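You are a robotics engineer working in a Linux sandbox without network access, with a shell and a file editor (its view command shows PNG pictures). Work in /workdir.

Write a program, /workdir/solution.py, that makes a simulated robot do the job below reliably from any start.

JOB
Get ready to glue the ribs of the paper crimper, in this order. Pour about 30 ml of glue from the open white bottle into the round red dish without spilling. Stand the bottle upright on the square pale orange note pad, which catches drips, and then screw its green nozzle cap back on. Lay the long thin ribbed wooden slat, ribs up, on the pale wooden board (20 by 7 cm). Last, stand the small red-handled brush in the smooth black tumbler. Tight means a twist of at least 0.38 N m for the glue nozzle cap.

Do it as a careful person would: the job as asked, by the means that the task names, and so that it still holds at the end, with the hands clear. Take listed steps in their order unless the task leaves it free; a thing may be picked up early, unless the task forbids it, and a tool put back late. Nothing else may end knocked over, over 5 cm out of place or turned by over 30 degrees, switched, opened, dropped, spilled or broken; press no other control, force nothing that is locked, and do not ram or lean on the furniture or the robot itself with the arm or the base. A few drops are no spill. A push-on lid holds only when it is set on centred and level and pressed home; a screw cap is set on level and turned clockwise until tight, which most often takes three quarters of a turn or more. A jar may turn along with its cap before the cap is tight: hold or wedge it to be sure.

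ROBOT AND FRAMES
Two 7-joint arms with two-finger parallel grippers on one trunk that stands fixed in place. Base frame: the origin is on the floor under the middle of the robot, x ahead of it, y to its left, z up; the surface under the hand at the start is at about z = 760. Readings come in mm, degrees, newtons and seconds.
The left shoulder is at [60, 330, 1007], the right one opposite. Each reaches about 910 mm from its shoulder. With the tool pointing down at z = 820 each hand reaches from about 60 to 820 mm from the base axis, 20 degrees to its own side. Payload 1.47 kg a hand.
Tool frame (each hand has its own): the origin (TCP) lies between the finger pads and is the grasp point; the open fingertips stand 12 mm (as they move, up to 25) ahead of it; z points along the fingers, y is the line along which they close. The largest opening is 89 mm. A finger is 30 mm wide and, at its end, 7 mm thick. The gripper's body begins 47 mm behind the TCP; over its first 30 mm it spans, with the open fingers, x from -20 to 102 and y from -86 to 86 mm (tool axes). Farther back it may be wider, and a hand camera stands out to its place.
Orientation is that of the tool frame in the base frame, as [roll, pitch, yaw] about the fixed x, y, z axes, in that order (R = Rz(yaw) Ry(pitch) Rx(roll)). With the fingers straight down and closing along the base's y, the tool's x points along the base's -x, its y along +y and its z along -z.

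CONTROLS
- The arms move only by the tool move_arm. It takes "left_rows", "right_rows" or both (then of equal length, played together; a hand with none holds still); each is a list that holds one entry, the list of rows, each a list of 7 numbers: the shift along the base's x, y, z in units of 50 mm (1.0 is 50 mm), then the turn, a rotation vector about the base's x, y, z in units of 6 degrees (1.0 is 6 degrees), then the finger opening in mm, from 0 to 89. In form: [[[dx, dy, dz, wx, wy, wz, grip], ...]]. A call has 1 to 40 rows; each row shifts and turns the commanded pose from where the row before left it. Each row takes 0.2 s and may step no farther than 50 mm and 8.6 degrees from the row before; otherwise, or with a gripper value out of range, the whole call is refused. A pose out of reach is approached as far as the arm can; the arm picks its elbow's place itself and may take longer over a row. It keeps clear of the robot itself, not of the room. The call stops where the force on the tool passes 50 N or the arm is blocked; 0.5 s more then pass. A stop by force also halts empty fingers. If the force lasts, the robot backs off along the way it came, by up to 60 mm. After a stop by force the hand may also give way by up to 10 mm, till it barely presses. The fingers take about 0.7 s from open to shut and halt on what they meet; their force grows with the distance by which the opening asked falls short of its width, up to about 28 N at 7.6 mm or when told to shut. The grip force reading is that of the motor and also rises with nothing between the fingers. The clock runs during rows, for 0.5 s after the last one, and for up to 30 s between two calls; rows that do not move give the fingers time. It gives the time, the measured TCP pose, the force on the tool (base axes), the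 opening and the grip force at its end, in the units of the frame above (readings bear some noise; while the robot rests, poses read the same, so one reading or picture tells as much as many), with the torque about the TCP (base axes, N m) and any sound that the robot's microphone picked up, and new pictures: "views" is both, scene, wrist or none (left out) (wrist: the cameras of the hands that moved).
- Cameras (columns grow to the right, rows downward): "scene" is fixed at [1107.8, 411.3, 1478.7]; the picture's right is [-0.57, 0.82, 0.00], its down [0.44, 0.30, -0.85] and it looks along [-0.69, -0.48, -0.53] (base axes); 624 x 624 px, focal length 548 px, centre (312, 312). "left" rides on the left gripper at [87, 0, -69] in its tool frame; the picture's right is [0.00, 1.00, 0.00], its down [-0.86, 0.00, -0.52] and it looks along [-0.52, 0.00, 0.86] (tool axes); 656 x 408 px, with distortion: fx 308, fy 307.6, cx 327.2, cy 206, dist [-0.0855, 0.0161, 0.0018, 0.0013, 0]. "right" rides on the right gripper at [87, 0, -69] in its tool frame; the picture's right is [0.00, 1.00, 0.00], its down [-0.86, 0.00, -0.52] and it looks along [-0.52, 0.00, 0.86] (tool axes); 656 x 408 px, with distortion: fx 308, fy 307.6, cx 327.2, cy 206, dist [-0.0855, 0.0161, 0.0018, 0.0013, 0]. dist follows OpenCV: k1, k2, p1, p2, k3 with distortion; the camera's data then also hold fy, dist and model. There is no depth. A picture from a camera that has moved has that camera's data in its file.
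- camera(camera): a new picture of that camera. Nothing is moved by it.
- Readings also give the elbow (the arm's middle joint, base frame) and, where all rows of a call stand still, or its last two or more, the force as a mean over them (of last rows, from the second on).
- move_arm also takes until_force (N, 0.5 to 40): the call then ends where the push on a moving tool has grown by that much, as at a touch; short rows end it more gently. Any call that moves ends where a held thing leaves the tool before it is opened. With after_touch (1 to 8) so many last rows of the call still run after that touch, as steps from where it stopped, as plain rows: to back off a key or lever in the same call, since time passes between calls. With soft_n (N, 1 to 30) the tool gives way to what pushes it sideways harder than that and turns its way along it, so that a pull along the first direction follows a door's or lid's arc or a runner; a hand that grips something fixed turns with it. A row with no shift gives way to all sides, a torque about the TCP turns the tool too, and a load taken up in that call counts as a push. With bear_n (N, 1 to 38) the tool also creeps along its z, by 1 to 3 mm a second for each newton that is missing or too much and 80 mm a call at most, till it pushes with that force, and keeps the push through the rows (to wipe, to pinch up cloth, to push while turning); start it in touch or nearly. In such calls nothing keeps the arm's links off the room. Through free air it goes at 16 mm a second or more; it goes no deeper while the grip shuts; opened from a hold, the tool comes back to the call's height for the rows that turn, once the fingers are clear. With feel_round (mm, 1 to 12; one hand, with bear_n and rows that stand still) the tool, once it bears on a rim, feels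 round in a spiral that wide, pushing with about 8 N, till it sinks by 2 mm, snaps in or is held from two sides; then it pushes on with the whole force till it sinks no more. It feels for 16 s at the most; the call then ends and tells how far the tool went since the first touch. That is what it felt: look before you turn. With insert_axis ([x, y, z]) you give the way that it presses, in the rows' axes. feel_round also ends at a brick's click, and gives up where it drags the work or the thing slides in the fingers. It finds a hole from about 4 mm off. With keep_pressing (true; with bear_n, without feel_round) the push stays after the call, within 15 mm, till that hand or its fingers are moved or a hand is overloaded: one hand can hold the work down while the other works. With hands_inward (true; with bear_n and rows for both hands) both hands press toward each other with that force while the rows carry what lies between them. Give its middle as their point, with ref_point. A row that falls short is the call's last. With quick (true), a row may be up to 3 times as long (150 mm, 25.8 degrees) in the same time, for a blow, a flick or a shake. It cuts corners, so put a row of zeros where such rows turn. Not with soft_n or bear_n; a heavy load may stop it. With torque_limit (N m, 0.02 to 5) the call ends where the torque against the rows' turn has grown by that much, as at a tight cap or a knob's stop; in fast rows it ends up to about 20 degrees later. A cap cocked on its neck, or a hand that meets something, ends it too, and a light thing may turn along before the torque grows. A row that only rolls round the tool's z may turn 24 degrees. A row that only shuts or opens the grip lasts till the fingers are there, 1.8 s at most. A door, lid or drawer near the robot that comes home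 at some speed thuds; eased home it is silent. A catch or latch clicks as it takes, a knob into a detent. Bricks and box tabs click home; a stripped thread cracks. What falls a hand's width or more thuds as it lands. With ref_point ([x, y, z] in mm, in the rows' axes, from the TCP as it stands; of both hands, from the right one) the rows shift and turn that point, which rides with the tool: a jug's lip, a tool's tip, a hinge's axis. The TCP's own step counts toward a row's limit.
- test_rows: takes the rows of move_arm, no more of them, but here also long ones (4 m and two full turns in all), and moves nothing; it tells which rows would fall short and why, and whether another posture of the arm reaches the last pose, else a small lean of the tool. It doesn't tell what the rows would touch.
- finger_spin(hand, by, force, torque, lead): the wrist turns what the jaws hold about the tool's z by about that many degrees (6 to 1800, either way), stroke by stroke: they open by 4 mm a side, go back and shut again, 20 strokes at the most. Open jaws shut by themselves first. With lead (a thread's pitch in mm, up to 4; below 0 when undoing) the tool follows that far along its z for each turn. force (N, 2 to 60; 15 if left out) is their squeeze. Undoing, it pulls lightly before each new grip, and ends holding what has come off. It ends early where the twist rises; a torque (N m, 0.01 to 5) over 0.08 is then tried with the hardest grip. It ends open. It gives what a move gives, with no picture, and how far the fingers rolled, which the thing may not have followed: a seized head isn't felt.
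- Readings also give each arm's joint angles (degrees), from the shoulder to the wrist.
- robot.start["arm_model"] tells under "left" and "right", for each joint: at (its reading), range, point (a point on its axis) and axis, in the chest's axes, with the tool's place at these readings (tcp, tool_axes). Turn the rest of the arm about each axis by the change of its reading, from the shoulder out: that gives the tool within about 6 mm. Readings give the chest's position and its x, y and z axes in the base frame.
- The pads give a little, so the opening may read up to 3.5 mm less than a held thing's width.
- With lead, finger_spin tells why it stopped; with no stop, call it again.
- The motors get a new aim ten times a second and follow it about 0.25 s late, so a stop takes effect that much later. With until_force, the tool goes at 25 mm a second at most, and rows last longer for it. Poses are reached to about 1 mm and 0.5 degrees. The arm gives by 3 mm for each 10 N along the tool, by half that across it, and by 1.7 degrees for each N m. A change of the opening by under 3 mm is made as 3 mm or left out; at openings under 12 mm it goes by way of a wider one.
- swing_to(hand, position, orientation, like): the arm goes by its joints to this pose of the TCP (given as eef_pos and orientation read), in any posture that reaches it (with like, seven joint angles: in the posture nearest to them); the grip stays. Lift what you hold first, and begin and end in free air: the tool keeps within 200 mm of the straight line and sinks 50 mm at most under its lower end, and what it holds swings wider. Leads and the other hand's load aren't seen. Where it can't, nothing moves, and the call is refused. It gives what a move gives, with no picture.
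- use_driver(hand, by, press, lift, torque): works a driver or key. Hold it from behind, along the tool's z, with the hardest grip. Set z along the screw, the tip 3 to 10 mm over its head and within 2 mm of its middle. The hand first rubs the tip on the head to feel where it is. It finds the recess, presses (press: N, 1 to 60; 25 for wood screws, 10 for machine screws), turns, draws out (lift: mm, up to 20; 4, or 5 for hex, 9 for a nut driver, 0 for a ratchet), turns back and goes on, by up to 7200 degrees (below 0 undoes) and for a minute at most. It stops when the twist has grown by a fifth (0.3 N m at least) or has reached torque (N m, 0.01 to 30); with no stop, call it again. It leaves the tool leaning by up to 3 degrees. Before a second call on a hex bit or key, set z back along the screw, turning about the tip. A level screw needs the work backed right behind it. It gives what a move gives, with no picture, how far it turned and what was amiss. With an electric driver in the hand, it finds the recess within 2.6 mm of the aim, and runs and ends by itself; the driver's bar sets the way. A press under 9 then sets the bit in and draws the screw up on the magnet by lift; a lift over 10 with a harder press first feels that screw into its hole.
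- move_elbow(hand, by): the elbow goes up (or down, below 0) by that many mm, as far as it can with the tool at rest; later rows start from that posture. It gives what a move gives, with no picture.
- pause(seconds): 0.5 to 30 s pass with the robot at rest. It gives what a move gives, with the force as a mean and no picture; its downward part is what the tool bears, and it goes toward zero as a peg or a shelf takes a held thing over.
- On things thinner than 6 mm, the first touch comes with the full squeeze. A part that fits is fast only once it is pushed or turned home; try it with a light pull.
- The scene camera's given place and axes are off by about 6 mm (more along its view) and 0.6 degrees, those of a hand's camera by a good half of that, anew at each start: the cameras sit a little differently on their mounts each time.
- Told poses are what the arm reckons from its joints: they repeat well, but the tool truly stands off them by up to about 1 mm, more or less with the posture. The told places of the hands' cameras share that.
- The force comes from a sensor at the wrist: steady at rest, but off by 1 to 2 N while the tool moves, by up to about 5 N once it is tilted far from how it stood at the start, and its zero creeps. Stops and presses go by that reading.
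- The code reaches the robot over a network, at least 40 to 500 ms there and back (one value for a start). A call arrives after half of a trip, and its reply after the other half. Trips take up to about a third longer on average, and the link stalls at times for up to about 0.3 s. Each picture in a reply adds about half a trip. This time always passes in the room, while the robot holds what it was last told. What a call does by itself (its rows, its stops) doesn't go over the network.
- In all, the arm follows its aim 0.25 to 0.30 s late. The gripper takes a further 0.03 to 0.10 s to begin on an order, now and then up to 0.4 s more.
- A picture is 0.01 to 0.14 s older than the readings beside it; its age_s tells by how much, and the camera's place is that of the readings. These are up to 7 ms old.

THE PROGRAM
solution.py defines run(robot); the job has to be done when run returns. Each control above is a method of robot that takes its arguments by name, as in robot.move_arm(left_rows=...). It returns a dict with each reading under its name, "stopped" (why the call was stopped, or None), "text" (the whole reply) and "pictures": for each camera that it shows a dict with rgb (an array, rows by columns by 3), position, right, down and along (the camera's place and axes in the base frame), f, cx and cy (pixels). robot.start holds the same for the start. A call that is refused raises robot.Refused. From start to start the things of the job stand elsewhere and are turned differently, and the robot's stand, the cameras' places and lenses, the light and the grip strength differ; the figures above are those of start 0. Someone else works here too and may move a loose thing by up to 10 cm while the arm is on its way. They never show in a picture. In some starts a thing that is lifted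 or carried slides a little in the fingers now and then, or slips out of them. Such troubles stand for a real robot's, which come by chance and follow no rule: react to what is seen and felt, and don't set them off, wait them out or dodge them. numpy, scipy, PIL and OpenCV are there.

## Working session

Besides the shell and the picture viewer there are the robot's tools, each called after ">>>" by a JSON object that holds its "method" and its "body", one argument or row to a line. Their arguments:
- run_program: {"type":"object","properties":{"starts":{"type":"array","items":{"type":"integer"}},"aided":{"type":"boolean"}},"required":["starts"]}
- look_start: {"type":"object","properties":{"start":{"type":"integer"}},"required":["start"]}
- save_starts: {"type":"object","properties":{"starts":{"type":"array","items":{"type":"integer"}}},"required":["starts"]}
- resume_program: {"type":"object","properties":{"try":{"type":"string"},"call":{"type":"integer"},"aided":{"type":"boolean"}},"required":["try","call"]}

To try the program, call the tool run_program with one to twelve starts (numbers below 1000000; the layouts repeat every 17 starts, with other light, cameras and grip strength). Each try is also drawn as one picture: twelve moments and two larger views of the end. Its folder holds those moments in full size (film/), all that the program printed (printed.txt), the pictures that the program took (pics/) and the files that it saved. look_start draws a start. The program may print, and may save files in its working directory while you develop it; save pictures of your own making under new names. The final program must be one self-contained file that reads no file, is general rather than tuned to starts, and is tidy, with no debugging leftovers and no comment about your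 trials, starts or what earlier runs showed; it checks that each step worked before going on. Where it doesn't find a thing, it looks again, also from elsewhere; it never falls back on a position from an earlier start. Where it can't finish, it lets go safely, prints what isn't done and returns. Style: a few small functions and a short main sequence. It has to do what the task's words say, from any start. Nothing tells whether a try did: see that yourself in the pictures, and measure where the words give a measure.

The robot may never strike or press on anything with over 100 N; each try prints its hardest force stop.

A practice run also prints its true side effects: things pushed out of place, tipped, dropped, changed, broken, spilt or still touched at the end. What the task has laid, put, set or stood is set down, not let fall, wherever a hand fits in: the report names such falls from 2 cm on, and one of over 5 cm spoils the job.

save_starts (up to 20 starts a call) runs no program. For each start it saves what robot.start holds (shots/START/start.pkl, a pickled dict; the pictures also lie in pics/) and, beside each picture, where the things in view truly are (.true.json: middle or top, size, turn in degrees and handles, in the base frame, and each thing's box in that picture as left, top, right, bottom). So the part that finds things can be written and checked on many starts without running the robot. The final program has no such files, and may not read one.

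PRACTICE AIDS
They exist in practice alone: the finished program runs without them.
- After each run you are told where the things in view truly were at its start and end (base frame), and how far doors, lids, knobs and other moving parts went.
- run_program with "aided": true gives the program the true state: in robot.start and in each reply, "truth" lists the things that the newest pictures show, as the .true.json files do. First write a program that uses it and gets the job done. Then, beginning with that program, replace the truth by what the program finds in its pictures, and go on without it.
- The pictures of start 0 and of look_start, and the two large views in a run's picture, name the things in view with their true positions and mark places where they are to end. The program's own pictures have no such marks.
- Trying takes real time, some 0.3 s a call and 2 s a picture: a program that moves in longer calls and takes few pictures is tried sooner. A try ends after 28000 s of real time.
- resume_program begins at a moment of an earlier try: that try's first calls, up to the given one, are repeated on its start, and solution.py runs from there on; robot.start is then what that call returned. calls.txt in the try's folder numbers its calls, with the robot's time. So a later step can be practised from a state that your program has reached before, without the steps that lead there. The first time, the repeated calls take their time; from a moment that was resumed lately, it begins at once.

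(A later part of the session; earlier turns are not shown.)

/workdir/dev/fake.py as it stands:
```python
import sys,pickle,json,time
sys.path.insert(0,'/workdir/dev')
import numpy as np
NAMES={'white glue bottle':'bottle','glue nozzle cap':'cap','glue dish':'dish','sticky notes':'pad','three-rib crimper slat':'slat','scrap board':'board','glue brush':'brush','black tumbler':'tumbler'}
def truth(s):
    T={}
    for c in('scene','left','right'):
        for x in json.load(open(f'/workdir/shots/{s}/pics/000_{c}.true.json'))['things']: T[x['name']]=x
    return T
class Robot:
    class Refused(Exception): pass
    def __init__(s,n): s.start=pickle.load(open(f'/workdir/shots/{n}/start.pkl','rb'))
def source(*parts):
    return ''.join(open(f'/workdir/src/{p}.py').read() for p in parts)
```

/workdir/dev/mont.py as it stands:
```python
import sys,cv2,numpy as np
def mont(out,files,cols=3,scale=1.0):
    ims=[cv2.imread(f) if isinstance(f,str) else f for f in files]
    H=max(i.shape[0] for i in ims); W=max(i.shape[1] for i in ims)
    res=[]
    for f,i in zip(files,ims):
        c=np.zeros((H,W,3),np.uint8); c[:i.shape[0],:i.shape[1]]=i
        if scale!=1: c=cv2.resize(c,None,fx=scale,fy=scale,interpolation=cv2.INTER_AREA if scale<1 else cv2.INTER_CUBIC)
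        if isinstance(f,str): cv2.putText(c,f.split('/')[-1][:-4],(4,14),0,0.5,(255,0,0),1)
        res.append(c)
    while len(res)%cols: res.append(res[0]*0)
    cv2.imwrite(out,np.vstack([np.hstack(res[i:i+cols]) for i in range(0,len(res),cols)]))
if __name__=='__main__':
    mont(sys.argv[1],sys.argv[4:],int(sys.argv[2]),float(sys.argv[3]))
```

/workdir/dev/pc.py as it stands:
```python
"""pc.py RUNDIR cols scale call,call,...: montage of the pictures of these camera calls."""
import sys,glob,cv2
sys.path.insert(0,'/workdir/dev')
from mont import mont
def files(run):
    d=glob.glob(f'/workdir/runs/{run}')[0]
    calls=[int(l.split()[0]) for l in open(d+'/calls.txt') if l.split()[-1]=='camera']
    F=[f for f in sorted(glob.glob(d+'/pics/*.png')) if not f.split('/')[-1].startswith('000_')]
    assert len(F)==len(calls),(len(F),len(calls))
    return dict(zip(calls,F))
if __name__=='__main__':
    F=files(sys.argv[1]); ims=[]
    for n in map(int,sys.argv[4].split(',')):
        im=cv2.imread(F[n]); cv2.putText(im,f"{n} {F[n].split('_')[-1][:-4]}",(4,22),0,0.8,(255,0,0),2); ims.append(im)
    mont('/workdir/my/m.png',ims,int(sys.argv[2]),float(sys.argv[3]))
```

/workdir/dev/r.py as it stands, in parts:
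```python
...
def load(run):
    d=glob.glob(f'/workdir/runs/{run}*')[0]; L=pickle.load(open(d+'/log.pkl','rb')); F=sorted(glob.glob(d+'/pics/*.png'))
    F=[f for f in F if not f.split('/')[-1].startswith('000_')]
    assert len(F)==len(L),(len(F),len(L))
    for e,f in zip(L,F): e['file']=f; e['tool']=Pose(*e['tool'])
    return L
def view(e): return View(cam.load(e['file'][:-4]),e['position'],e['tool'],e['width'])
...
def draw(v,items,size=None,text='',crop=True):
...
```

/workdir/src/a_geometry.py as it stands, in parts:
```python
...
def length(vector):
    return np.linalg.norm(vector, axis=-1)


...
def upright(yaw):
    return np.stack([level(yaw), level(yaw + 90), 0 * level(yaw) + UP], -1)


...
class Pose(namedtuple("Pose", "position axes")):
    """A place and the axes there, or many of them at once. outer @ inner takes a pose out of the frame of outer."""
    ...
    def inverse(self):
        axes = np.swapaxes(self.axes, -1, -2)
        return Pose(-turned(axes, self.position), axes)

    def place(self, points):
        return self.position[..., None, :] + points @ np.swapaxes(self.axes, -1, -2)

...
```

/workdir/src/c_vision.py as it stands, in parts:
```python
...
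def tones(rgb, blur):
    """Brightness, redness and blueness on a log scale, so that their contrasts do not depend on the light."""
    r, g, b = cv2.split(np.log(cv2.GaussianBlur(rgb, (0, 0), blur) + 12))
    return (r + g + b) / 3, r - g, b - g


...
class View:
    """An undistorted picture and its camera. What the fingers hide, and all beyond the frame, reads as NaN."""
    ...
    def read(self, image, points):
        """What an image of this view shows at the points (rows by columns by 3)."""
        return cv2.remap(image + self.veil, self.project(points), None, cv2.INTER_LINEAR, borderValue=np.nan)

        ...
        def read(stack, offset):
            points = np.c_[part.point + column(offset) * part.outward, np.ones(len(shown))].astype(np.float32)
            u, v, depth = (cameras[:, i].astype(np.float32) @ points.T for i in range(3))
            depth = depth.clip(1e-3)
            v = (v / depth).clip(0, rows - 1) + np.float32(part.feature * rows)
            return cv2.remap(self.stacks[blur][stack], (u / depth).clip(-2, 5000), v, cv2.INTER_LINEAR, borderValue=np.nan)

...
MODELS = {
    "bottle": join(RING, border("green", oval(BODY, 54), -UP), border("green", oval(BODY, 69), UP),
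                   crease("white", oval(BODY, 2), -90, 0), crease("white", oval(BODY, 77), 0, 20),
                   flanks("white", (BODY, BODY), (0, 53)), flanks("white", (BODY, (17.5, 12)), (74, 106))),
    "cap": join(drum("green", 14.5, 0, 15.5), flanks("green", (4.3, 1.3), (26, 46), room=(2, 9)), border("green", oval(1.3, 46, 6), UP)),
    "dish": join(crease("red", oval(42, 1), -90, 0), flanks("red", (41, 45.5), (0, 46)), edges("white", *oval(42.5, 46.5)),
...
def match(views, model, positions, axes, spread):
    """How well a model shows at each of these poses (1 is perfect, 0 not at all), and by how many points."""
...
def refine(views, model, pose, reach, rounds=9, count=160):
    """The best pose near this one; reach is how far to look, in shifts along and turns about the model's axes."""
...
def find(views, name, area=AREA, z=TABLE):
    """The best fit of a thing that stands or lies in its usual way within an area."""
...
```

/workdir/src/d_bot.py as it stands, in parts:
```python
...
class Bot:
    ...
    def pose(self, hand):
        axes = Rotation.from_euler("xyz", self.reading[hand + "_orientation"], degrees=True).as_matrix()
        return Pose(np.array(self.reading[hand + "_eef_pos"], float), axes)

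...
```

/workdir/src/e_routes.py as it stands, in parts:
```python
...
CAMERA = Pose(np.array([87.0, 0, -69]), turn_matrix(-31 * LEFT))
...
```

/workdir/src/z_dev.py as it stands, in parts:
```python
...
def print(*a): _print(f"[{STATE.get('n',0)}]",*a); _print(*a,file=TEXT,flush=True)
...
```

View /workdir/my/m.png

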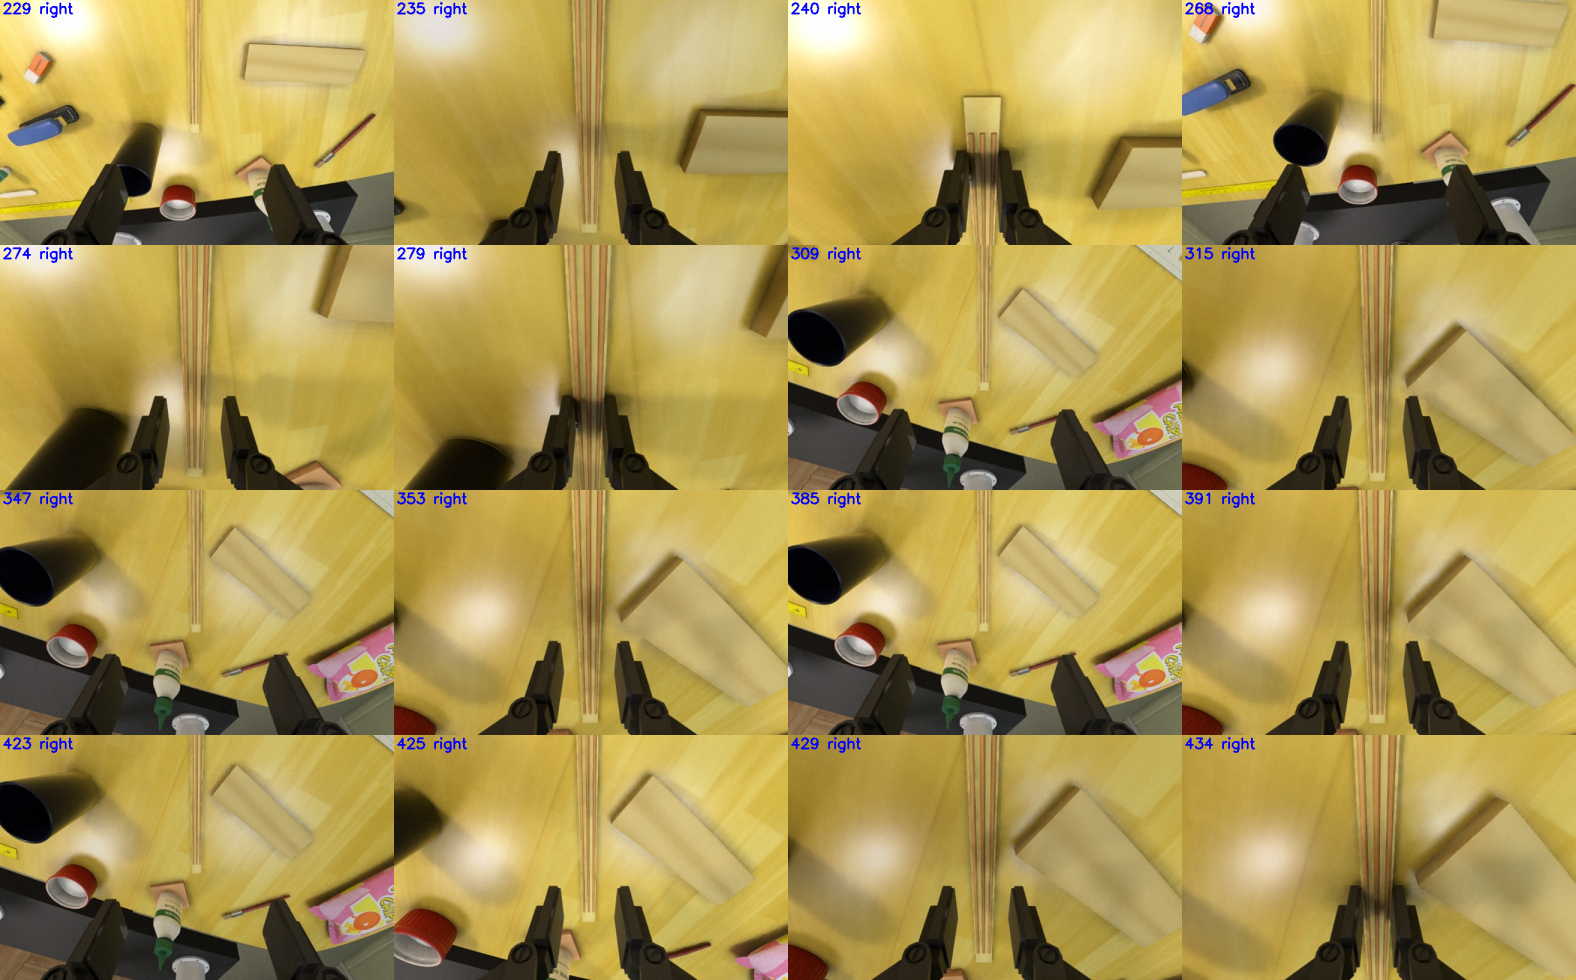

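```bash
cd /workdir && python dev/pc.py 043_start311 4 0.6 232,242,244,246,248,254,260,262,271,273,289,291,300,302,342,344,346,348,353,324
```

```text
(no output)
```

View /workdir/my/m.png

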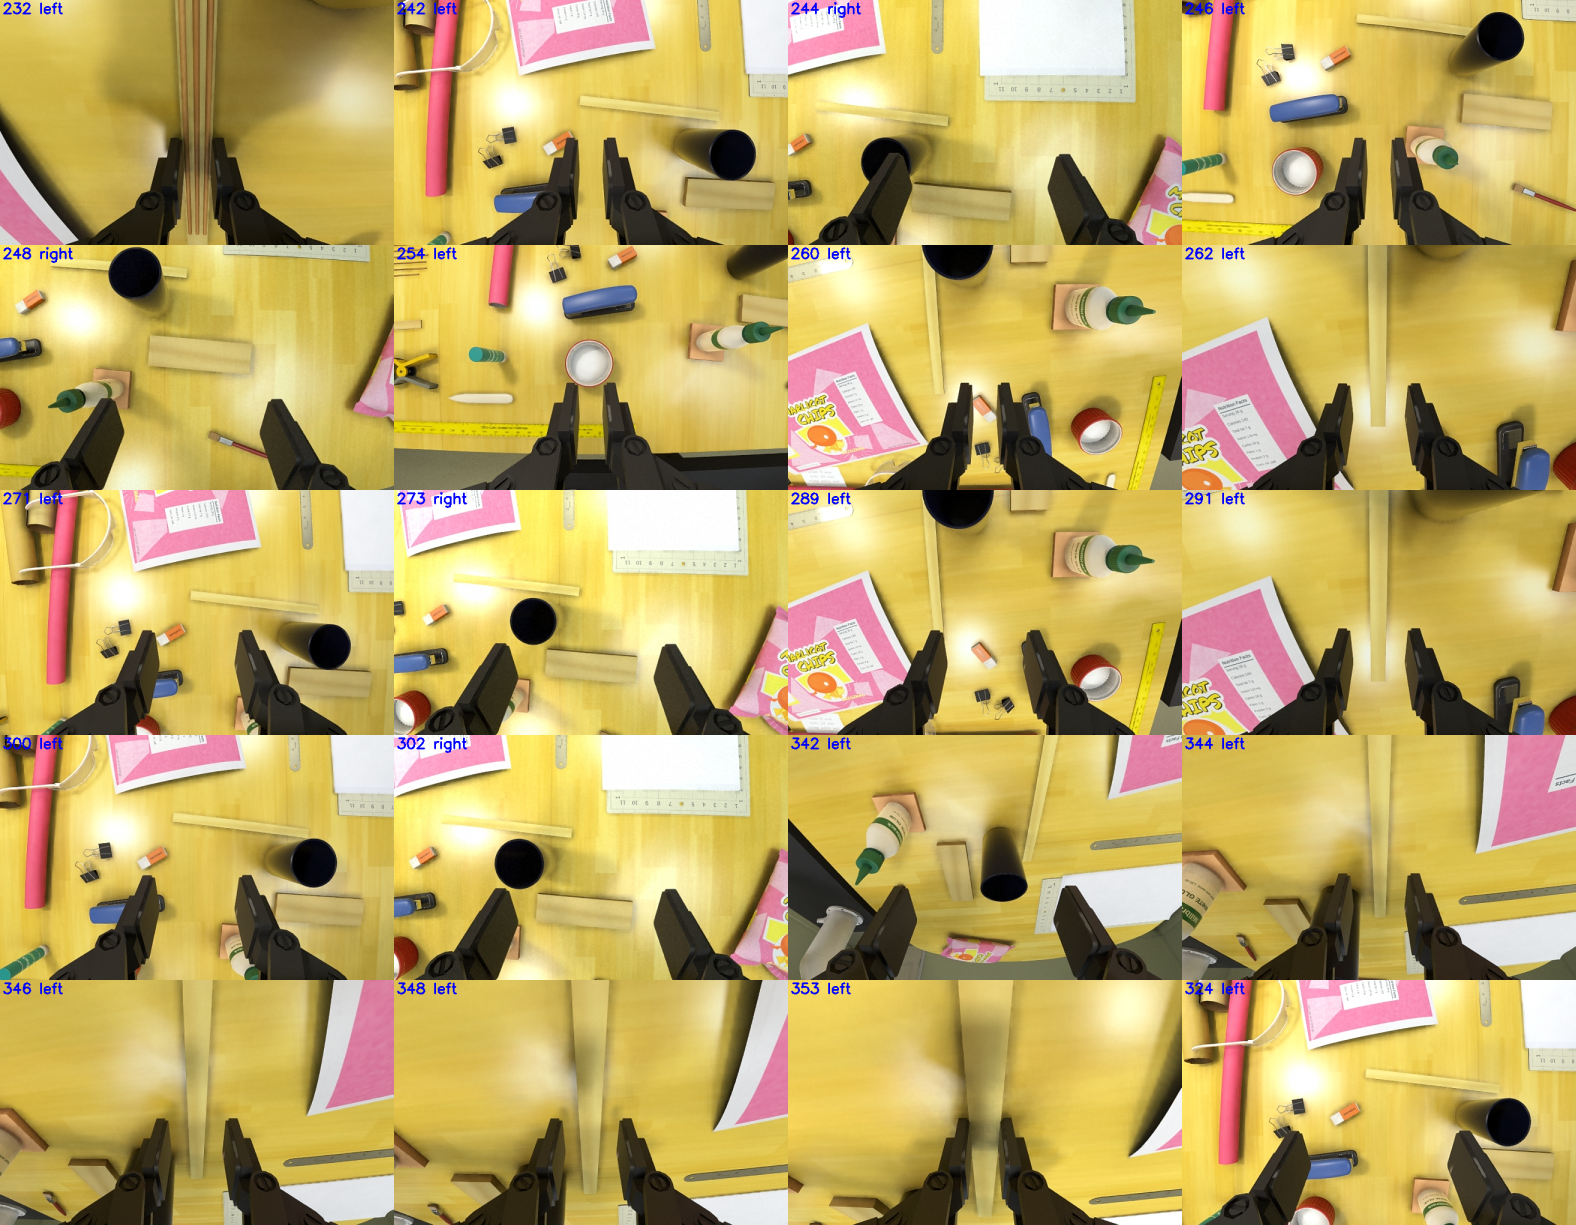

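```bash
cd /workdir && cat > dev/u1.py <<'E'
import sys; sys.path.insert(0,'/workdir/dev')
from r import *
from pc import files
def views_of(run):
    F=files(run); mounts={}
    def get(n,width=89):
        p=cam.load(F[n][:-4]); hand=F[n].split('_')[-1][:-4]
        axes=np.array([-p['down'],p['right'],p['along']]).T
        tool=Pose(p['position'],axes)@CAMERA.inverse()
        return View(p,p['position'],tool,width)
    return get
if __name__=='__main__':
    get=views_of('043_start311'); M=MODELS['upturned slat']; ims=[]
    for first,wl in ((242,20),(271,52),(300,52),(324,89)):
        V=[get(first+2*i,wl if i%2==0 else 89) for i in range(8)]
        f=find(V,'upturned slat'); g=find(V,'slat'); print(first,f.pose.position,f.pose.yaw,f.score,f.count,'| slat',g.pose.position,g.score)
        print('   ',[ (round(float(s[0]),2),int(c[0])) for s,c in (match([v],M,f.pose.position[None],f.pose.axes[None],0.8) for v in V)])
        if first==242: pose=f.pose
    for n,w in ((260,20),(262,36),(289,52),(291,36),(342,89),(344,36),(346,36),(348,36),(353,20)):
        v=get(n,w); fs=[refine([v],M,pose,(al,9,0,0,0,3),count=240) for al in (9,146)]
        print(n,[((pose.inverse()@f.pose).position[:2].round(1),round(f.score,2),int(f.count)) for f in fs])
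        ims.append(draw(v,[(M,f.pose) for f in fs],400,str(n)))
    mont('/workdir/my/m.png',ims,3,1)
E
export OMP_NUM_THREADS=1 OPENBLAS_NUM_THREADS=1; python dev/u1.py
```

```text
242 [715.64  33.42 760.  ] 83.18760160452223 0.5361040922311636 214.0 | slat [805.63 159.79 760.  ] 0.22480445013106246
    [(0.46, 52), (-0.16, 52), (0.32, 52), (0.19, 52), (0.0, 0), (0.0, 0), (0.0, 0), (-0.18, 7)]
271 [715.61  34.4  760.  ] 83.13413995422198 0.5015398169320727 232.0 | slat [807.03 158.05 760.  ] 0.24433099741191533
    [(0.35, 52), (0.12, 52), (0.32, 52), (0.17, 52), (0.0, 0), (0.0, 0), (0.21, 24), (0.0, 0)]
300 [714.52  32.53 760.  ] 83.0900225079798 0.5102086621661519 195.0 | slat [803.96 174.84 760.  ] 0.22874543212708973
    [(0.69, 52), (-0.06, 52), (0.33, 52), (-0.28, 42), (0.0, 0), (0.0, 0), (-0.02, 2), (0.0, 0)]
324 [715.3   32.95 760.  ] 83.25814491766468 0.5152863452309057 208.0 | slat [809.59 175.95 760.  ] 0.1430550789990962
    [(0.63, 52), (-0.12, 52), (0.26, 52), (0.1, 52), (0.0, 0), (0.0, 0), (0.0, 0), (0.0, 0)]
260 [(array([-8.5,  7.6]), np.float64(0.53), 39), (array([53.3,  8.2]), np.float64(0.53), 38)]
262 [(array([3.4, 6.5]), np.float64(0.22), 35), (array([-103.7,    7.2]), np.float64(0.38), 23)]
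289 [(array([-5.6,  7.9]), np.float64(0.54), 30), (array([-21.7,   8.5]), np.float64(0.54), 30)]
291 [(array([-1.7,  6.6]), np.float64(0.2), 37), (array([-102.8,    7.5]), np.float64(0.39), 25)]
342 [(array([7.7, 9.6]), np.float64(0.66), 39), (array([7.9, 9.8]), np.float64(0.66), 39)]
344 [(array([10.7,  7.6]), np.float64(0.51), 43), (array([10.9,  7.5]), np.float64(0.5), 42)]
346 [(array([11.6,  7.7]), np.float64(0.53), 41), (array([11.9,  7.7]), np.float64(0.53), 41)]
348 [(array([13.9,  7.7]), np.float64(0.55), 41), (array([13.6,  7.7]), np.float64(0.55), 41)]
353 [(array([1.8, 7.1]), np.float64(0.42), 36), (array([18.9,  7.1]), np.float64(0.54), 34)]
```

View /workdir/my/m.png

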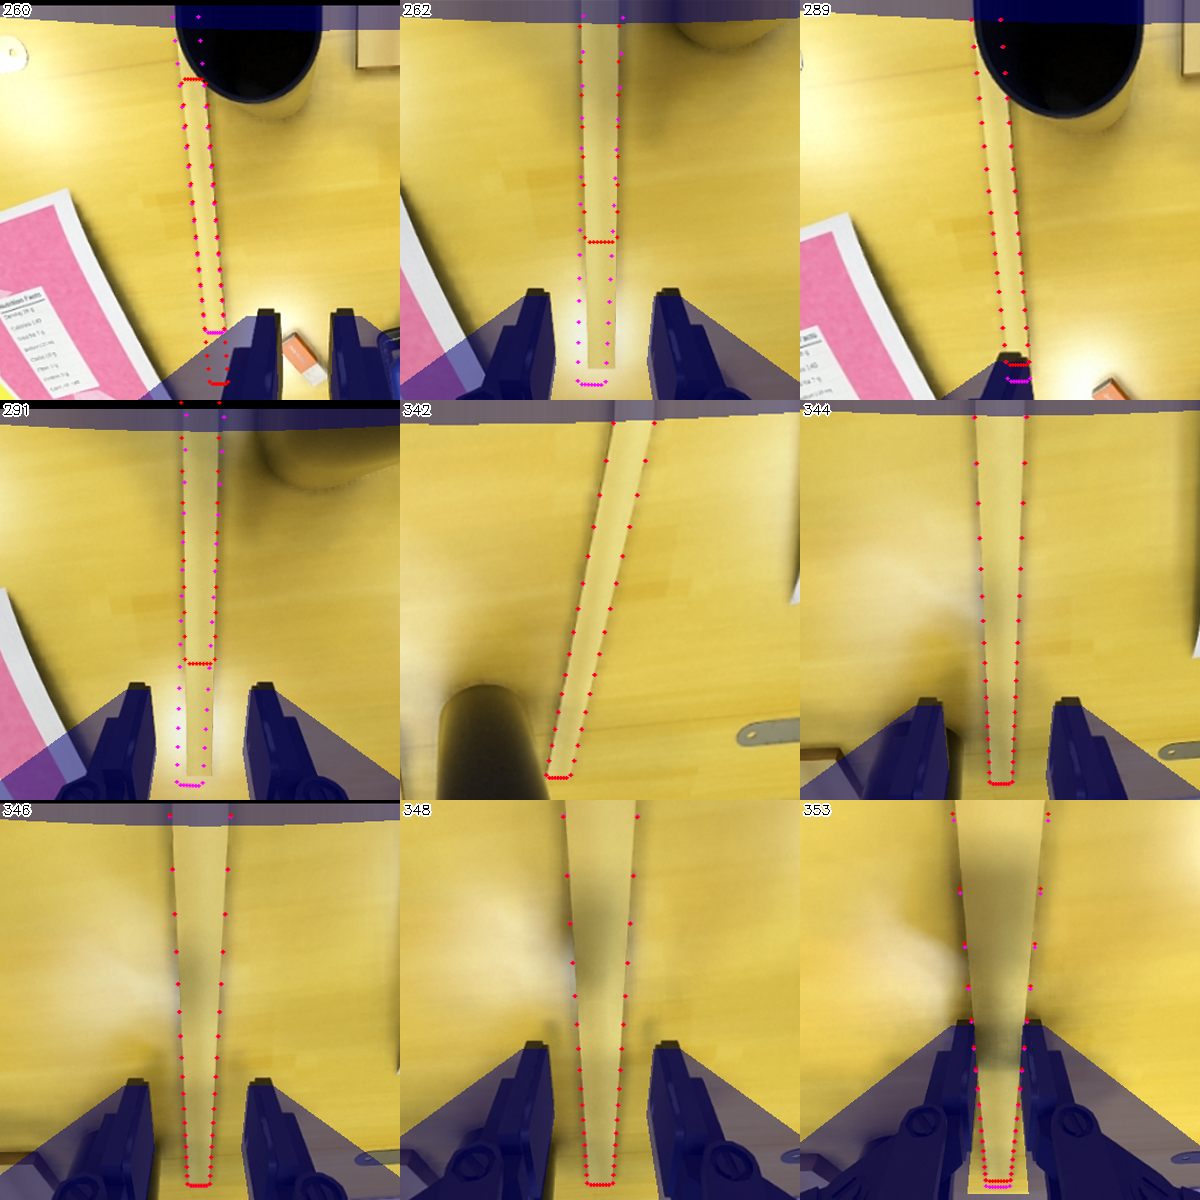

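```bash
cd /workdir && cat > dev/u2.py <<'E'
import sys; sys.path.insert(0,'/workdir/dev')
from u1 import *
get=views_of('043_start311'); M=MODELS['upturned slat']
pose=Pose(np.array([715.6,33.4,760]),upright(83.2))@Pose(np.array([8,7.5,0]),np.eye(3))
for n,w in ((262,36),(244,89),(248,89),(273,89),(342,89)):
    v=get(n,w); f=refine([v],M,pose,(9,12,0,0,0,3),count=240); T=tones(v.rgb,0.7)
    print(n,(pose.inverse()@f.pose).position,f.score)
    for x in range(-140,141,35):
        P=f.pose.place(np.array([[(x,y,5) for y in (-16,0,16)]],float))
        print('  ',x,*[np.array([v.read(t,P)[0,i] for t in T]) for i in range(3)])
E
python dev/u2.py; ls -d runs/* | tail -60 | tr '\n' ' '; grep -l "upturned" runs/*/log.txt | tr '\n' ' '
```

```text
262 [ 1.53 -1.62  0.  ] 0.21351355837102523
   -140 [nan nan nan] [nan nan nan] [nan nan nan]
   -105 [nan nan nan] [nan nan nan] [nan nan nan]
   -70 [ 5.02  0.11 -0.58] [ 5.01  0.09 -0.56] [ 4.75  0.14 -0.76]
   -35 [ 4.97  0.13 -0.77] [ 5.12  0.1  -0.55] [ 4.84  0.15 -0.83]
   0 [ 5.04  0.14 -0.85] [ 5.24  0.07 -0.5 ] [ 4.9   0.15 -0.82]
   35 [ 5.17  0.1  -0.65] [ 5.28  0.06 -0.46] [ 5.    0.13 -0.63]
   70 [ 5.38  0.05 -0.31] [ 5.27  0.06 -0.46] [ 5.34  0.06 -0.26]
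   105 [ 5.46  0.01 -0.16] [ 5.22  0.07 -0.48] [ 5.25  0.08 -0.36]
   140 [ 5.29  0.09 -0.36] [ 5.34  0.07 -0.3 ] [ 5.32  0.08 -0.33]
244 [-5.25  4.53  0.  ] 0.35362860891554093
   -140 [ 5.09  0.11 -0.75] [ 5.16  0.08 -0.58] [ 4.95  0.11 -0.77]
   -105 [ 4.98  0.13 -0.78] [ 5.12  0.08 -0.56] [ 4.88  0.13 -0.75]
   -70 [ 5.1   0.1  -0.61] [ 5.17  0.08 -0.54] [ 4.98  0.12 -0.65]
   -35 [ 5.28  0.08 -0.48] [ 5.24  0.08 -0.52] [ 5.17  0.12 -0.55]
   0 [ 5.31  0.08 -0.5 ] [ 5.34  0.07 -0.33] [ 5.34  0.09 -0.4 ]
   35 [ 5.31  0.08 -0.52] [ 5.51  0.02 -0.2 ] [ 5.4   0.08 -0.34]
   70 [ 5.3   0.08 -0.54] [ 5.52 -0.   -0.22] [ 5.43  0.05 -0.36]
   105 [ 5.32  0.07 -0.55] [ 5.44  0.05 -0.36] [ 5.36  0.07 -0.45]
   140 [ 5.33  0.08 -0.54] [ 5.36  0.07 -0.49] [ 5.3   0.08 -0.55]
248 [ -3.25 -10.15   0.  ] 0.44913339614868164
   -140 [ 5.17  0.09 -0.68] [ 5.22  0.07 -0.56] [ 4.95  0.09 -0.76]
   -105 [ 5.07  0.12 -0.83] [ 5.2   0.07 -0.56] [ 4.75  0.12 -0.77]
   -70 [ 2.78 -0.06  0.36] [ 2.78 -0.01  0.22] [2.63 0.03 0.04]
   -35 [ 2.95 -0.05  0.36] [ 3.09 -0.05  0.31] [ 2.99 -0.03  0.33]
   0 [ 3.15 -0.06  0.38] [3.14 0.01 0.44] [ 3.04 -0.06  0.41]
   35 [ 5.09  0.13 -0.89] [ 5.29  0.07 -0.53] [ 4.94  0.12 -0.74]
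   70 [ 5.26  0.09 -0.69] [ 5.33  0.05 -0.51] [ 5.1  0.1 -0.6]
   105 [ 5.22  0.09 -0.73] [ 5.38  0.05 -0.48] [ 5.1   0.09 -0.6 ]
   140 [ 5.27  0.08 -0.71] [ 5.41  0.04 -0.46] [ 5.15  0.1  -0.63]
273 [  4.09 -11.4    0.  ] 0.21613130304548475
   -140 [ 5.15  0.1  -0.75] [ 5.33  0.07 -0.53] [ 5.12  0.1  -0.74]
   -105 [ 5.13  0.12 -0.83] [ 5.27  0.08 -0.56] [ 4.97  0.11 -0.77]
   -70 [ 5.26  0.1  -0.75] [ 5.35  0.06 -0.56] [ 5.05  0.12 -0.7 ]
   -35 [ 5.3   0.08 -0.7 ] [ 5.37  0.05 -0.54] [ 5.14  0.11 -0.6 ]
   0 [ 5.32  0.09 -0.6 ] [ 5.41  0.02 -0.5 ] [ 5.28  0.09 -0.42]
   35 [ 5.46 -0.   -0.38] [ 5.43 -0.   -0.47] [ 5.44  0.03 -0.34]
   70 [ 5.54 -0.   -0.13] [ 5.44  0.01 -0.41] [ 5.41  0.04 -0.41]
   105 [ 5.54  0.   -0.13] [ 5.49 -0.   -0.28] [ 5.38  0.03 -0.53]
   140 [ 5.49  0.   -0.28] [ 5.5  -0.   -0.25] [ 5.47  0.01 -0.33]
342 [-0.13  2.4   0.  ] 0.6558976254220736
   -140 [ 5.05  0.12 -0.77] [ 5.17  0.08 -0.54] [ 4.59  0.13 -0.66]
   -105 [ 4.99  0.13 -0.82] [ 5.12  0.09 -0.55] [ 4.91  0.13 -0.7 ]
   -70 [ 5.04  0.13 -0.81] [ 5.17  0.09 -0.55] [ 4.85  0.12 -0.64]
   -35 [ 5.09  0.13 -0.76] [ 5.18  0.1  -0.56] [ 4.94  0.15 -0.7 ]
   0 [ 5.08  0.13 -0.78] [ 5.21  0.09 -0.54] [ 4.99  0.14 -0.74]
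   35 [ 5.06  0.14 -0.84] [ 5.24  0.08 -0.53] [ 4.98  0.15 -0.82]
   70 [ 5.21  0.1  -0.64] [ 5.27  0.07 -0.5 ] [ 5.12  0.11 -0.68]
   105 [nan nan nan] [nan nan nan] [nan nan nan]
   140 [nan nan nan] [nan nan nan] [nan nan nan]
runs/026_start9 runs/027_start2 runs/027_start6 runs/027_start9 runs/028_start2 runs/029_start208 runs/029_start209 runs/029_start210 runs/029_start211 runs/029_start212 runs/029_start213 runs/030_start208 runs/031_start208 runs/031_start210 runs/031_start212 runs/031_start213 runs/032_start210 runs/033_start208 runs/033_start212 runs/033_start215 runs/033_start216 runs/034_start209 runs/034_start211 runs/034_start214 runs/034_start219 runs/035_start204 runs/035_start211 runs/035_start214 runs/035_start219 runs/036_start204 runs/036_start211 runs/036_start214 runs/037_start221 runs/037_start222 runs/037_start223 runs/037_start224 runs/038_start221 runs/038_start223 runs/038_start225 runs/038_start227 runs/039_start223 runs/039_start225 runs/039_start227 runs/039_start229 runs/040_start230 runs/040_start232 runs/040_start233 runs/040_start234 runs/041_start226 runs/041_start228 runs/041_start235 runs/041_start237 runs/042_start306 runs/042_start307 runs/042_start316 runs/042_start321 runs/043_start308 runs/043_start309 runs/043_start310 runs/043_start311 runs/026_start2/log.txt runs/026_start6/log.txt runs/026_start9/log.txt runs/027_start2/log.txt runs/027_start6/log.txt runs/027_start9/log.txt runs/037_start223/log.txt 
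```

```bash
cd /workdir && cat src/z_dev.py; cat src/x6.py; cat src/x7.py; grep -h "upturned" runs/026_start2/log.txt runs/027_start*/log.txt runs/037_start223/log.txt | cut -c1-200 | head -40
```

```text
# ================= development logging
import pickle, sys, time, traceback
NAMES={'white glue bottle':'bottle','glue nozzle cap':'cap','glue dish':'dish','sticky notes':'pad','three-rib crimper slat':'slat','scrap board':'board','glue brush':'brush','black tumbler':'tumbler'}
LOG=[]; TRUTH={}; STATE={}
def _note(rep):
    t=rep.get('truth')
    if t:
        for x in (t['things'] if isinstance(t,dict) else t): TRUTH[NAMES.get(x['name'],x['name'])]=dict(x,when=len(LOG))
def _stack(depth=2):
    f=sys._getframe(depth); out=[]
    while f and f.f_code.co_name not in('attempt','_run','run'):
        if f.f_code.co_name[0] not in '_<': out.append(f.f_code.co_name)
        f=f.f_back
    return '/'.join(out[::-1])
def _r(x,n=1): return np.round(np.asarray(x,float),n).tolist()
TEXT=open('log.txt','w'); _print=print
def say(*a): _print(f"[{STATE.get('n',0):3d} t={STATE['bot'].reading['time']:6.1f}]",*a,file=TEXT,flush=True)
def print(*a): _print(f"[{STATE.get('n',0)}]",*a); _print(*a,file=TEXT,flush=True)
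_call,_view,_refine,_find,_amount,_plans,_run=Bot.call,Bot.view,refine,find,glue_amount,Bot.plans,run
def _logged_call(self,control,**a):
    STATE['bot']=self; self.reading.pop('truth',None)
    try: _call(self,control,**a)
    except Trouble as e: STATE['n']=STATE.get('n',0)+1; say('REFUSED',_stack(),e); raise
    STATE['n']=STATE.get('n',0)+1; r=self.reading; _note(r)
    if control=='camera': return
    h=a.get('hand') or ('left' if 'left_rows' in a else 'right')
    extra=[l for l in r['text'].split('\n') if l and not l.startswith(('left','right','time','chest','stopped','taken'))]
    where=_stack()
    if control=='swing_to':
        d=self.joints(h)-a['like']
        if abs(d).max()>8: say('POSTURE',where,h,_r(a['like'],0),'->',_r(self.joints(h),0))
    if r['stopped'] or extra or where.endswith('jaws') and not self.grip[h] or 'stroke' in where and a.get('bear_n') or a.get('bear_n'):
        say(where,h,r[h+'_eef_pos'],r[h+'_orientation'],'F',r[h+'_contact_force'],'T',r[h+'_torque'],'w',r[h+'_width'],(r['stopped'] or '').split('): ')[-1][:(200 if a.get('feel_round') else 32)],*extra)
def _logged_view(self,hand):
    v=_view(self,hand)
    LOG.append(dict(n=STATE['n'],tag=_stack(),hand=hand,position=v.position.copy(),tool=tuple(self.pose(hand)),width=self.width(hand),time=self.reading['time'],
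        truth={k:dict(x) for k,x in TRUTH.items()},things={k:tuple(p) for k,p in self.things.items()},held={k:(x.hand,tuple(x.grasp)) for k,x in self.held.items()},fits=[]))
    return v
CENTRE={'bottle':63,'cap':23,'dish':23,'pad':5,'slat':2.5,'board':6,'brush':5,'tumbler':62.5,'upturned slat':2.5,'fallen cap':11}
def _err(name,pose):
    if name.split()[-1] not in TRUTH: return ''
    t=TRUTH[name.split()[-1]]; c=pose.place(np.array([[0,0,CENTRE[name]]]))[0]
    tilt=np.degrees(np.arccos(np.clip(pose.axes[2,2],-1,1)))
    return f"err {_r(c-t['centre'])} yaw {wrap(pose.yaw-t['yaw'],YAWS.get(name,(1e-3,))[0]):.0f} tilt {tilt:.0f}/{t['tilt']}"+(' (old)' if t['when']<len(LOG)-1 else '')
def _logged_refine(views,model,pose,reach,*a,**k):
    fit=_refine(views,model,pose,reach,*a,**k); caller=sys._getframe(1).f_code.co_name
    if caller not in('find','polish','view'):
        name=next((n for n,m in MODELS.items() if m is model),'dish' if model is RIM else 'bottle')
        d=pose.inverse()@fit.pose
        LOG[-1]['fits'].append((name,tuple(pose),tuple(fit.pose),fit.score,fit.count))
        if caller!='meter_out': say(_stack(),name,f'score {fit.score:.2f}/{fit.count:.0f} moved',_r(d.position),_r(turn_between(np.eye(3),d.axes),0),_err(name,fit.pose))
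        else: STATE['rim']=f'rim {fit.score:.2f} {_r(fit.pose.position)}'
    return fit
def _logged_find(views,name,*a,**k):
    fit=_find(views,name,*a,**k); say('find',name,f'score {fit.score:.2f}/{fit.count:.0f}',_r(fit.pose.position,0),_r(fit.pose.yaw,0),_err(name,fit.pose)); return fit
def _logged_amount(view,dish):
    a=_amount(view,dish); b=STATE['bot']; up=b.where('bottle').axes[2,2]
    say(f'glue {a:.1f} tilt {np.degrees(np.arccos(up)):.1f}',STATE.get('rim'),TRUTH.get('bottle',{}).get('tilt','')); return a
def _logged_plans(self,*a,**k):
    STATE['bot']=self; p=_plans(self,*a,**k); w=_stack()
    if 'go_to' not in w or p[0].cost>2: say(w,f'plan {p[0].cost:.1f}',p[0].hand,{n:int(v) for n,v in p[0].choice.items()},_r(p[0].first,0))
    return p
Bot.call,Bot.view,refine,find,glue_amount,Bot.plans=_logged_call,_logged_view,_logged_refine,_logged_find,_logged_amount,_logged_plans
ROUNDS=10
def run(robot):
    _note(robot.start)
    try: _run(robot)
    except Exception: print(traceback.format_exc())
    pickle.dump(LOG,open('log.pkl','wb'))
STEPS=STEPS[3:]
ROUNDS=5
def _flip_first(bot):
    model=MODELS['upturned slat']
    if not STATE.get('flipped'):
        STATE['flipped']=1; bot.things['upturned slat']=bot.things.pop('slat'); MODELS['upturned slat']=MODELS['slat']
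        try:
            turn_slat_over(bot)
            if bot.things['board'].position[1]<-200: put_back(bot,'slat')
            else: lay_slat(bot)
        finally: MODELS['upturned slat']=model
    else: lay_slat(bot)
STEPS=[Step(_flip_first,is_on_board,'slat')]
[ 20 t=  60.1] lay_slat/turn_slat_over/take/seize/watch upturned slat score 0.26/37 moved [-3.4, 0.3, 0.0] [0.0, 0.0, 1.0] err [2.9, 0.0, 0.5] yaw 1 tilt 0/0
[ 22 t=  62.5] lay_slat/turn_slat_over/take/seize/watch upturned slat score 0.12/39 moved [-0.1, -1.1, 0.0] [0.0, 0.0, -2.0] err [3.3, 1.1, 0.5] yaw -1 tilt 0/0
Beginning again: the upturned slat is not where it was.
[ 65 t= 135.0] find upturned slat score 0.69/302 [414.0, 67.0, 760.0] 82.0 err [0.5, 0.3, 0.5] yaw 0 tilt 0/180
[ 65 t= 135.0] find upturned slat score 0.49/235 [571.0, -274.0, 772.0] 76.0 err [158.1, -341.5, 12.5] yaw -6 tilt 0/180
[ 67 t= 167.1] lay_slat/turn_slat_over/take/seize/watch upturned slat score 0.64/41 moved [-0.2, -0.9, 0.0] [0.0, 0.0, 1.0] err [1.4, 0.0, 0.5] yaw 1 tilt 0/180
[ 69 t= 169.7] lay_slat/turn_slat_over/take/seize/watch upturned slat score 0.66/41 moved [0.1, 0.8, 0.0] [0.0, 0.0, -1.0] err [0.6, 0.2, 0.5] yaw 0 tilt 0/180
[ 71 t= 171.6] lay_slat/turn_slat_over/take/seize/watch upturned slat score 0.65/41 moved [0.1, 0.8, 0.0] [0.0, 0.0, -0.0] err [-0.2, 0.5, 0.5] yaw 0 tilt 0/180
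[ 73 t= 173.5] lay_slat/turn_slat_over/take/seize/watch upturned slat score 0.65/41 moved [1.0, -0.2, 0.0] [0.0, 0.0, -0.0] err [0.2, 1.4, 0.5] yaw -0 tilt 0/180
Beginning again: the upturned slat is not where it was.
[ 32 t=  72.6] REFUSED turn_slat_over/move/play the upturned slat slipped out of the fingers
Beginning again: the upturned slat slipped out of the fingers.
[291 t= 500.7] find upturned slat score 0.40/141 [571.0, -283.0, 760.0] 78.0 err [-32.3, -51.1, -11.5] yaw 0 tilt 0/0
[291 t= 500.7] find upturned slat score 0.40/135 [568.0, -276.0, 772.0] 77.0 err [-35.2, -43.5, 0.5] yaw -1 tilt 0/0
Beginning again: the upturned slat was not found.
[310 t= 552.4] find upturned slat score 0.30/144 [385.0, -302.0, 760.0] -1.0 err [-218.0, -69.7, -11.5] yaw -79 tilt 0/0
[310 t= 552.4] find upturned slat score 0.31/82 [571.0, -279.0, 772.0] 80.0 err [-32.0, -47.0, 0.5] yaw 2 tilt 0/0
Beginning again: the upturned slat was not found.
[375 t= 685.1] find upturned slat score 0.26/107 [569.0, -283.0, 760.0] 77.0 err [-34.0, -51.1, -11.5] yaw -1 tilt 0/0
[375 t= 685.1] find upturned slat score 0.25/105 [562.0, -273.0, 772.0] 77.0 err [-40.5, -40.7, 0.5] yaw -1 tilt 0/0
Beginning again: the upturned slat was not found.
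```

```bash
cd /workdir && cat > dev/u3.py <<'E'
import sys; sys.path.insert(0,'/workdir/dev')
import r
from u1 import *
variant=sys.argv[1]
base=r.features
def feats(rgb,blur):
    f=base(rgb,blur); light,red,blue=tones(rgb,blur)
    if variant=='tent': f[5]=(7*(light+np.minimum(blue,-4*blue-1.8)),f[5][1])
    if variant=='tent2': f[5]=(7*(light+np.minimum(blue,-6*blue-2.5)),f[5][1])
    if variant=='blue': f[5]=(4*light+12*np.minimum(blue,-2*blue-1.14),f[5][1])
    return f
r.features=feats
def surveys():
    for run in ['026_start2','026_start6','026_start9','027_start2','027_start6','027_start9']+[d.split('/')[-1] for d in sorted(glob.glob('/workdir/runs/03[5-9]*')+glob.glob('/workdir/runs/04[01]*'))]:
        try: L=load(run+'/../'+run if False else run)
        except Exception as e: continue
        groups=[];cur=[]
        for e in L:
            if 'survey' in e['tag']: cur.append(e)
            if ('survey' not in e['tag'] or len(cur)==8) and cur: groups.append(cur); cur=[]
        groups=[g for g in groups if len(g)==8]
        ups=[g for g in groups if g[-1]['truth'].get('slat',{}).get('tilt',0)>150]
        for g in ups or (groups[:1] if int(run[:3])>30 else []):
            yield run,g[-1]['n'],[view(e) for e in g],g[-1]['truth']
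    get=views_of('043_start311')
    for first,wl in ((242,20),(271,52),(300,52),(324,89)):
        yield '311',first,[get(first+2*i,wl if i%2==0 else 89) for i in range(8)],{'slat':{'centre':[712,38,762],'tilt':180},'board':{'centre':[527,-140,766]}}
for run,n,V,t in surveys():
    b=find(V,'board'); u=find(V,'upturned slat')
    col=[np.nanmedian([v.read(x,b.pose.place(np.array([[(0,20,12),(40,-20,12),(-40,20,12)]],float))).mean() for v in V for x in [tones(v.rgb,1)[k]]]) for k in (0,2)]
    print(f"{run:14s}{n:4d} board {b.score:.2f} err {length(b.pose.position[:2]-t['board']['centre'][:2]):4.0f} col {col[0]:.2f} {col[1]:.2f} | up {u.score:.2f} err {length(u.pose.position[:2]-t['slat']['centre'][:2]):4.0f} tilt {t['slat']['tilt']}",flush=True)
E
export OMP_NUM_THREADS=1 OPENBLAS_NUM_THREADS=1; (python dev/u3.py base > /tmp/base.txt 2>/tmp/base.err &) ; python dev/u3.py tent > /tmp/tent.txt 2>/tmp/tent.err; sleep 15; tail -3 /tmp/tent.err; paste /tmp/base.txt <(cut -c19-40,56- /tmp/tent.txt)
```

```text
027_start2      63 board 0.82 err    2 col 5.36 -0.40 | up 0.69 err    1 tilt 180	 board 0.86 err    2 c up 0.74 err    1 tilt 180
035_start204    16 board 0.71 err    4 col 5.22 -0.49 | up 0.47 err  165 tilt 0	 board 0.82 err    4 c up 0.48 err  165 tilt 0
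035_start211    16 board 0.76 err    4 col 5.15 -0.47 | up 0.49 err  193 tilt 3	 board 0.80 err    3 c up 0.49 err  192 tilt 3
035_start214    16 board 0.66 err    1 col 5.25 -0.35 | up 0.66 err    0 tilt 0	 board 0.84 err    1 c up 0.65 err    0 tilt 0
035_start219    16 board 0.70 err    2 col 5.23 -0.42 | up 0.47 err   66 tilt 0	 board 0.83 err    1 c up 0.48 err   98 tilt 0
036_start204    16 board 0.71 err    4 col 5.22 -0.49 | up 0.48 err  165 tilt 0	 board 0.81 err    4 c up 0.48 err  165 tilt 0
036_start211    16 board 0.77 err    3 col 5.15 -0.47 | up 0.49 err  193 tilt 3	 board 0.81 err    3 c up 0.49 err  192 tilt 3
036_start214    16 board 0.66 err    2 col 5.24 -0.35 | up 0.67 err    0 tilt 0	 board 0.84 err    1 c up 0.66 err    0 tilt 0
037_start221    16 board 0.70 err    2 col 5.20 -0.39 | up 0.59 err    2 tilt 0	 board 0.87 err    1 c up 0.58 err    2 tilt 0
037_start222    16 board 0.70 err    4 col 5.19 -0.41 | up 0.59 err  219 tilt 0	 board 0.86 err    3 c up 0.58 err  219 tilt 0
037_start223    16 board 0.82 err    1 col 5.29 -0.41 | up 0.53 err    1 tilt 0	 board 0.85 err    1 c up 0.57 err    1 tilt 0
037_start224    16 board 0.57 err    2 col 5.21 -0.51 | up 0.31 err  148 tilt 0	 board 0.57 err    2 c up 0.31 err  549 tilt 0
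038_start221    16 board 0.70 err    3 col 5.20 -0.39 | up 0.58 err    3 tilt 0	 board 0.87 err    1 c up 0.58 err    3 tilt 0
038_start223    16 board 0.81 err    1 col 5.29 -0.41 | up 0.55 err    1 tilt 0	 board 0.85 err    1 c up 0.54 err    1 tilt 0
038_start225    16 board 0.69 err    2 col 5.11 -0.37 | up 0.54 err    0 tilt 0	 board 0.81 err    1 c up 0.52 err    0 tilt 0
038_start227    16 board 0.78 err    2 col 5.09 -0.50 | up 0.47 err  263 tilt 0	 board 0.84 err    2 c up 0.48 err  264 tilt 0
039_start223    16 board 0.82 err    1 col 5.29 -0.41 | up 0.52 err    1 tilt 0	 board 0.85 err    1 c up 0.53 err    1 tilt 0
039_start225    16 board 0.69 err    1 col 5.11 -0.37 | up 0.54 err    1 tilt 0	 board 0.81 err    1 c up 0.55 err    1 tilt 0
039_start227    16 board 0.78 err    2 col 5.09 -0.50 | up 0.48 err  264 tilt 0	 board 0.85 err    2 c up 0.48 err  263 tilt 0
039_start229    16 board 0.79 err    2 col 5.15 -0.46 | up 0.50 err    2 tilt 0	 board 0.83 err    1 c up 0.51 err    2 tilt 0
040_start230    16 board 0.87 err    2 col 5.24 -0.44 | up 0.52 err  220 tilt 0	 board 0.88 err    1 c up 0.52 err  220 tilt 0
040_start232    16 board 0.72 err    4 col 5.17 -0.43 | up 0.47 err  142 tilt 0	 board 0.85 err    3 c up 0.48 err  142 tilt 0
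040_start233    16 board 0.67 err    2 col 5.20 -0.44 | up 0.41 err    1 tilt 0	 board 0.74 err    2 c up 0.41 err    1 tilt 0
040_start234    16 board 0.74 err    1 col 5.13 -0.46 | up 0.41 err    3 tilt 0	 board 0.79 err    1 c up 0.42 err    4 tilt 0
041_start226    16 board 0.72 err    4 col 5.21 -0.46 | up 0.44 err  296 tilt 0	 board 0.84 err    3 c up 0.46 err  296 tilt 0
041_start228    16 board 0.79 err    3 col 5.18 -0.46 | up 0.57 err    3 tilt 3	 board 0.83 err    3 c up 0.56 err    2 tilt 3
041_start235    16 board 0.80 err    1 col 5.15 -0.42 | up 0.44 err    1 tilt 0	 board 0.84 err    1 c up 0.48 err    1 tilt 0
041_start237    16 board 0.77 err    1 col 5.11 -0.45 | up 0.48 err    3 tilt 0	 board 0.84 err    1 c up 0.49 err    2 tilt 0
311            242 board 0.76 err    7 col 5.21 -0.43 | up 0.52 err    6 tilt 180	 board 0.86 err    7 c up 0.58 err    4 tilt 180
311            271 board 0.78 err    7 col 5.23 -0.44 | up 0.50 err    5 tilt 180	 board 0.88 err    7 c up 0.60 err    3 tilt 180
311            300 board 0.80 err    7 col 5.24 -0.43 | up 0.51 err    6 tilt 180	 board 0.87 err    7 c up 0.59 err    6 tilt 180
311            324 board 0.81 err    7 col 5.22 -0.43 | up 0.50 err    6 tilt 180	 board 0.89 err    7 c up 0.60 err    5 tilt 180
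```

```bash
cd /workdir && cat > dev/u4.py <<'E'
import sys; sys.path.insert(0,'/workdir/dev')
from u1 import *
ims=[]
for run in ('037_start222','040_start230','035_start211','038_start227','040_start232','041_start226'):
    L=load(run)[:8]; V=[view(e) for e in L]; u=find(V,'upturned slat'); M=MODELS['upturned slat']
    sc=[match([v],M,u.pose.position[None],u.pose.axes[None],0.8) for v in V]
    print(run,u.pose.position,u.score,u.count,L[-1]['truth']['board']['centre'])
    for i in np.argsort([-s[0][0] for s in sc])[:2]: ims.append(draw(V[i],[(M,u.pose)],380,f'{run} {sc[i][0][0]:.2f}'))
mont('/workdir/my/m.png',ims,4,1)
E
export OMP_NUM_THREADS=1 OPENBLAS_NUM_THREADS=1; python dev/u4.py
```

```text
037_start222 [ 409.06 -279.36  760.  ] 0.5858596154244623 251.0 [460.0, -284.0, 766.0]
040_start230 [ 458.91 -143.36  760.  ] 0.516636219075931 259.0 [505.0, -159.0, 766.0]
035_start211 [ 612.14 -174.35  760.  ] 0.4898185231792393 248.0 [594.0, -129.0, 766.0]
038_start227 [ 562.38 -331.21  760.  ] 0.47316211607398057 226.0 [526.0, -296.0, 766.0]
040_start232 [ 540.14 -185.03  760.  ] 0.46331486203777256 315.0 [546.0, -136.0, 766.0]
041_start226 [ 507.31 -185.61  760.  ] 0.4441841959593159 311.0 [527.0, -140.0, 766.0]
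```

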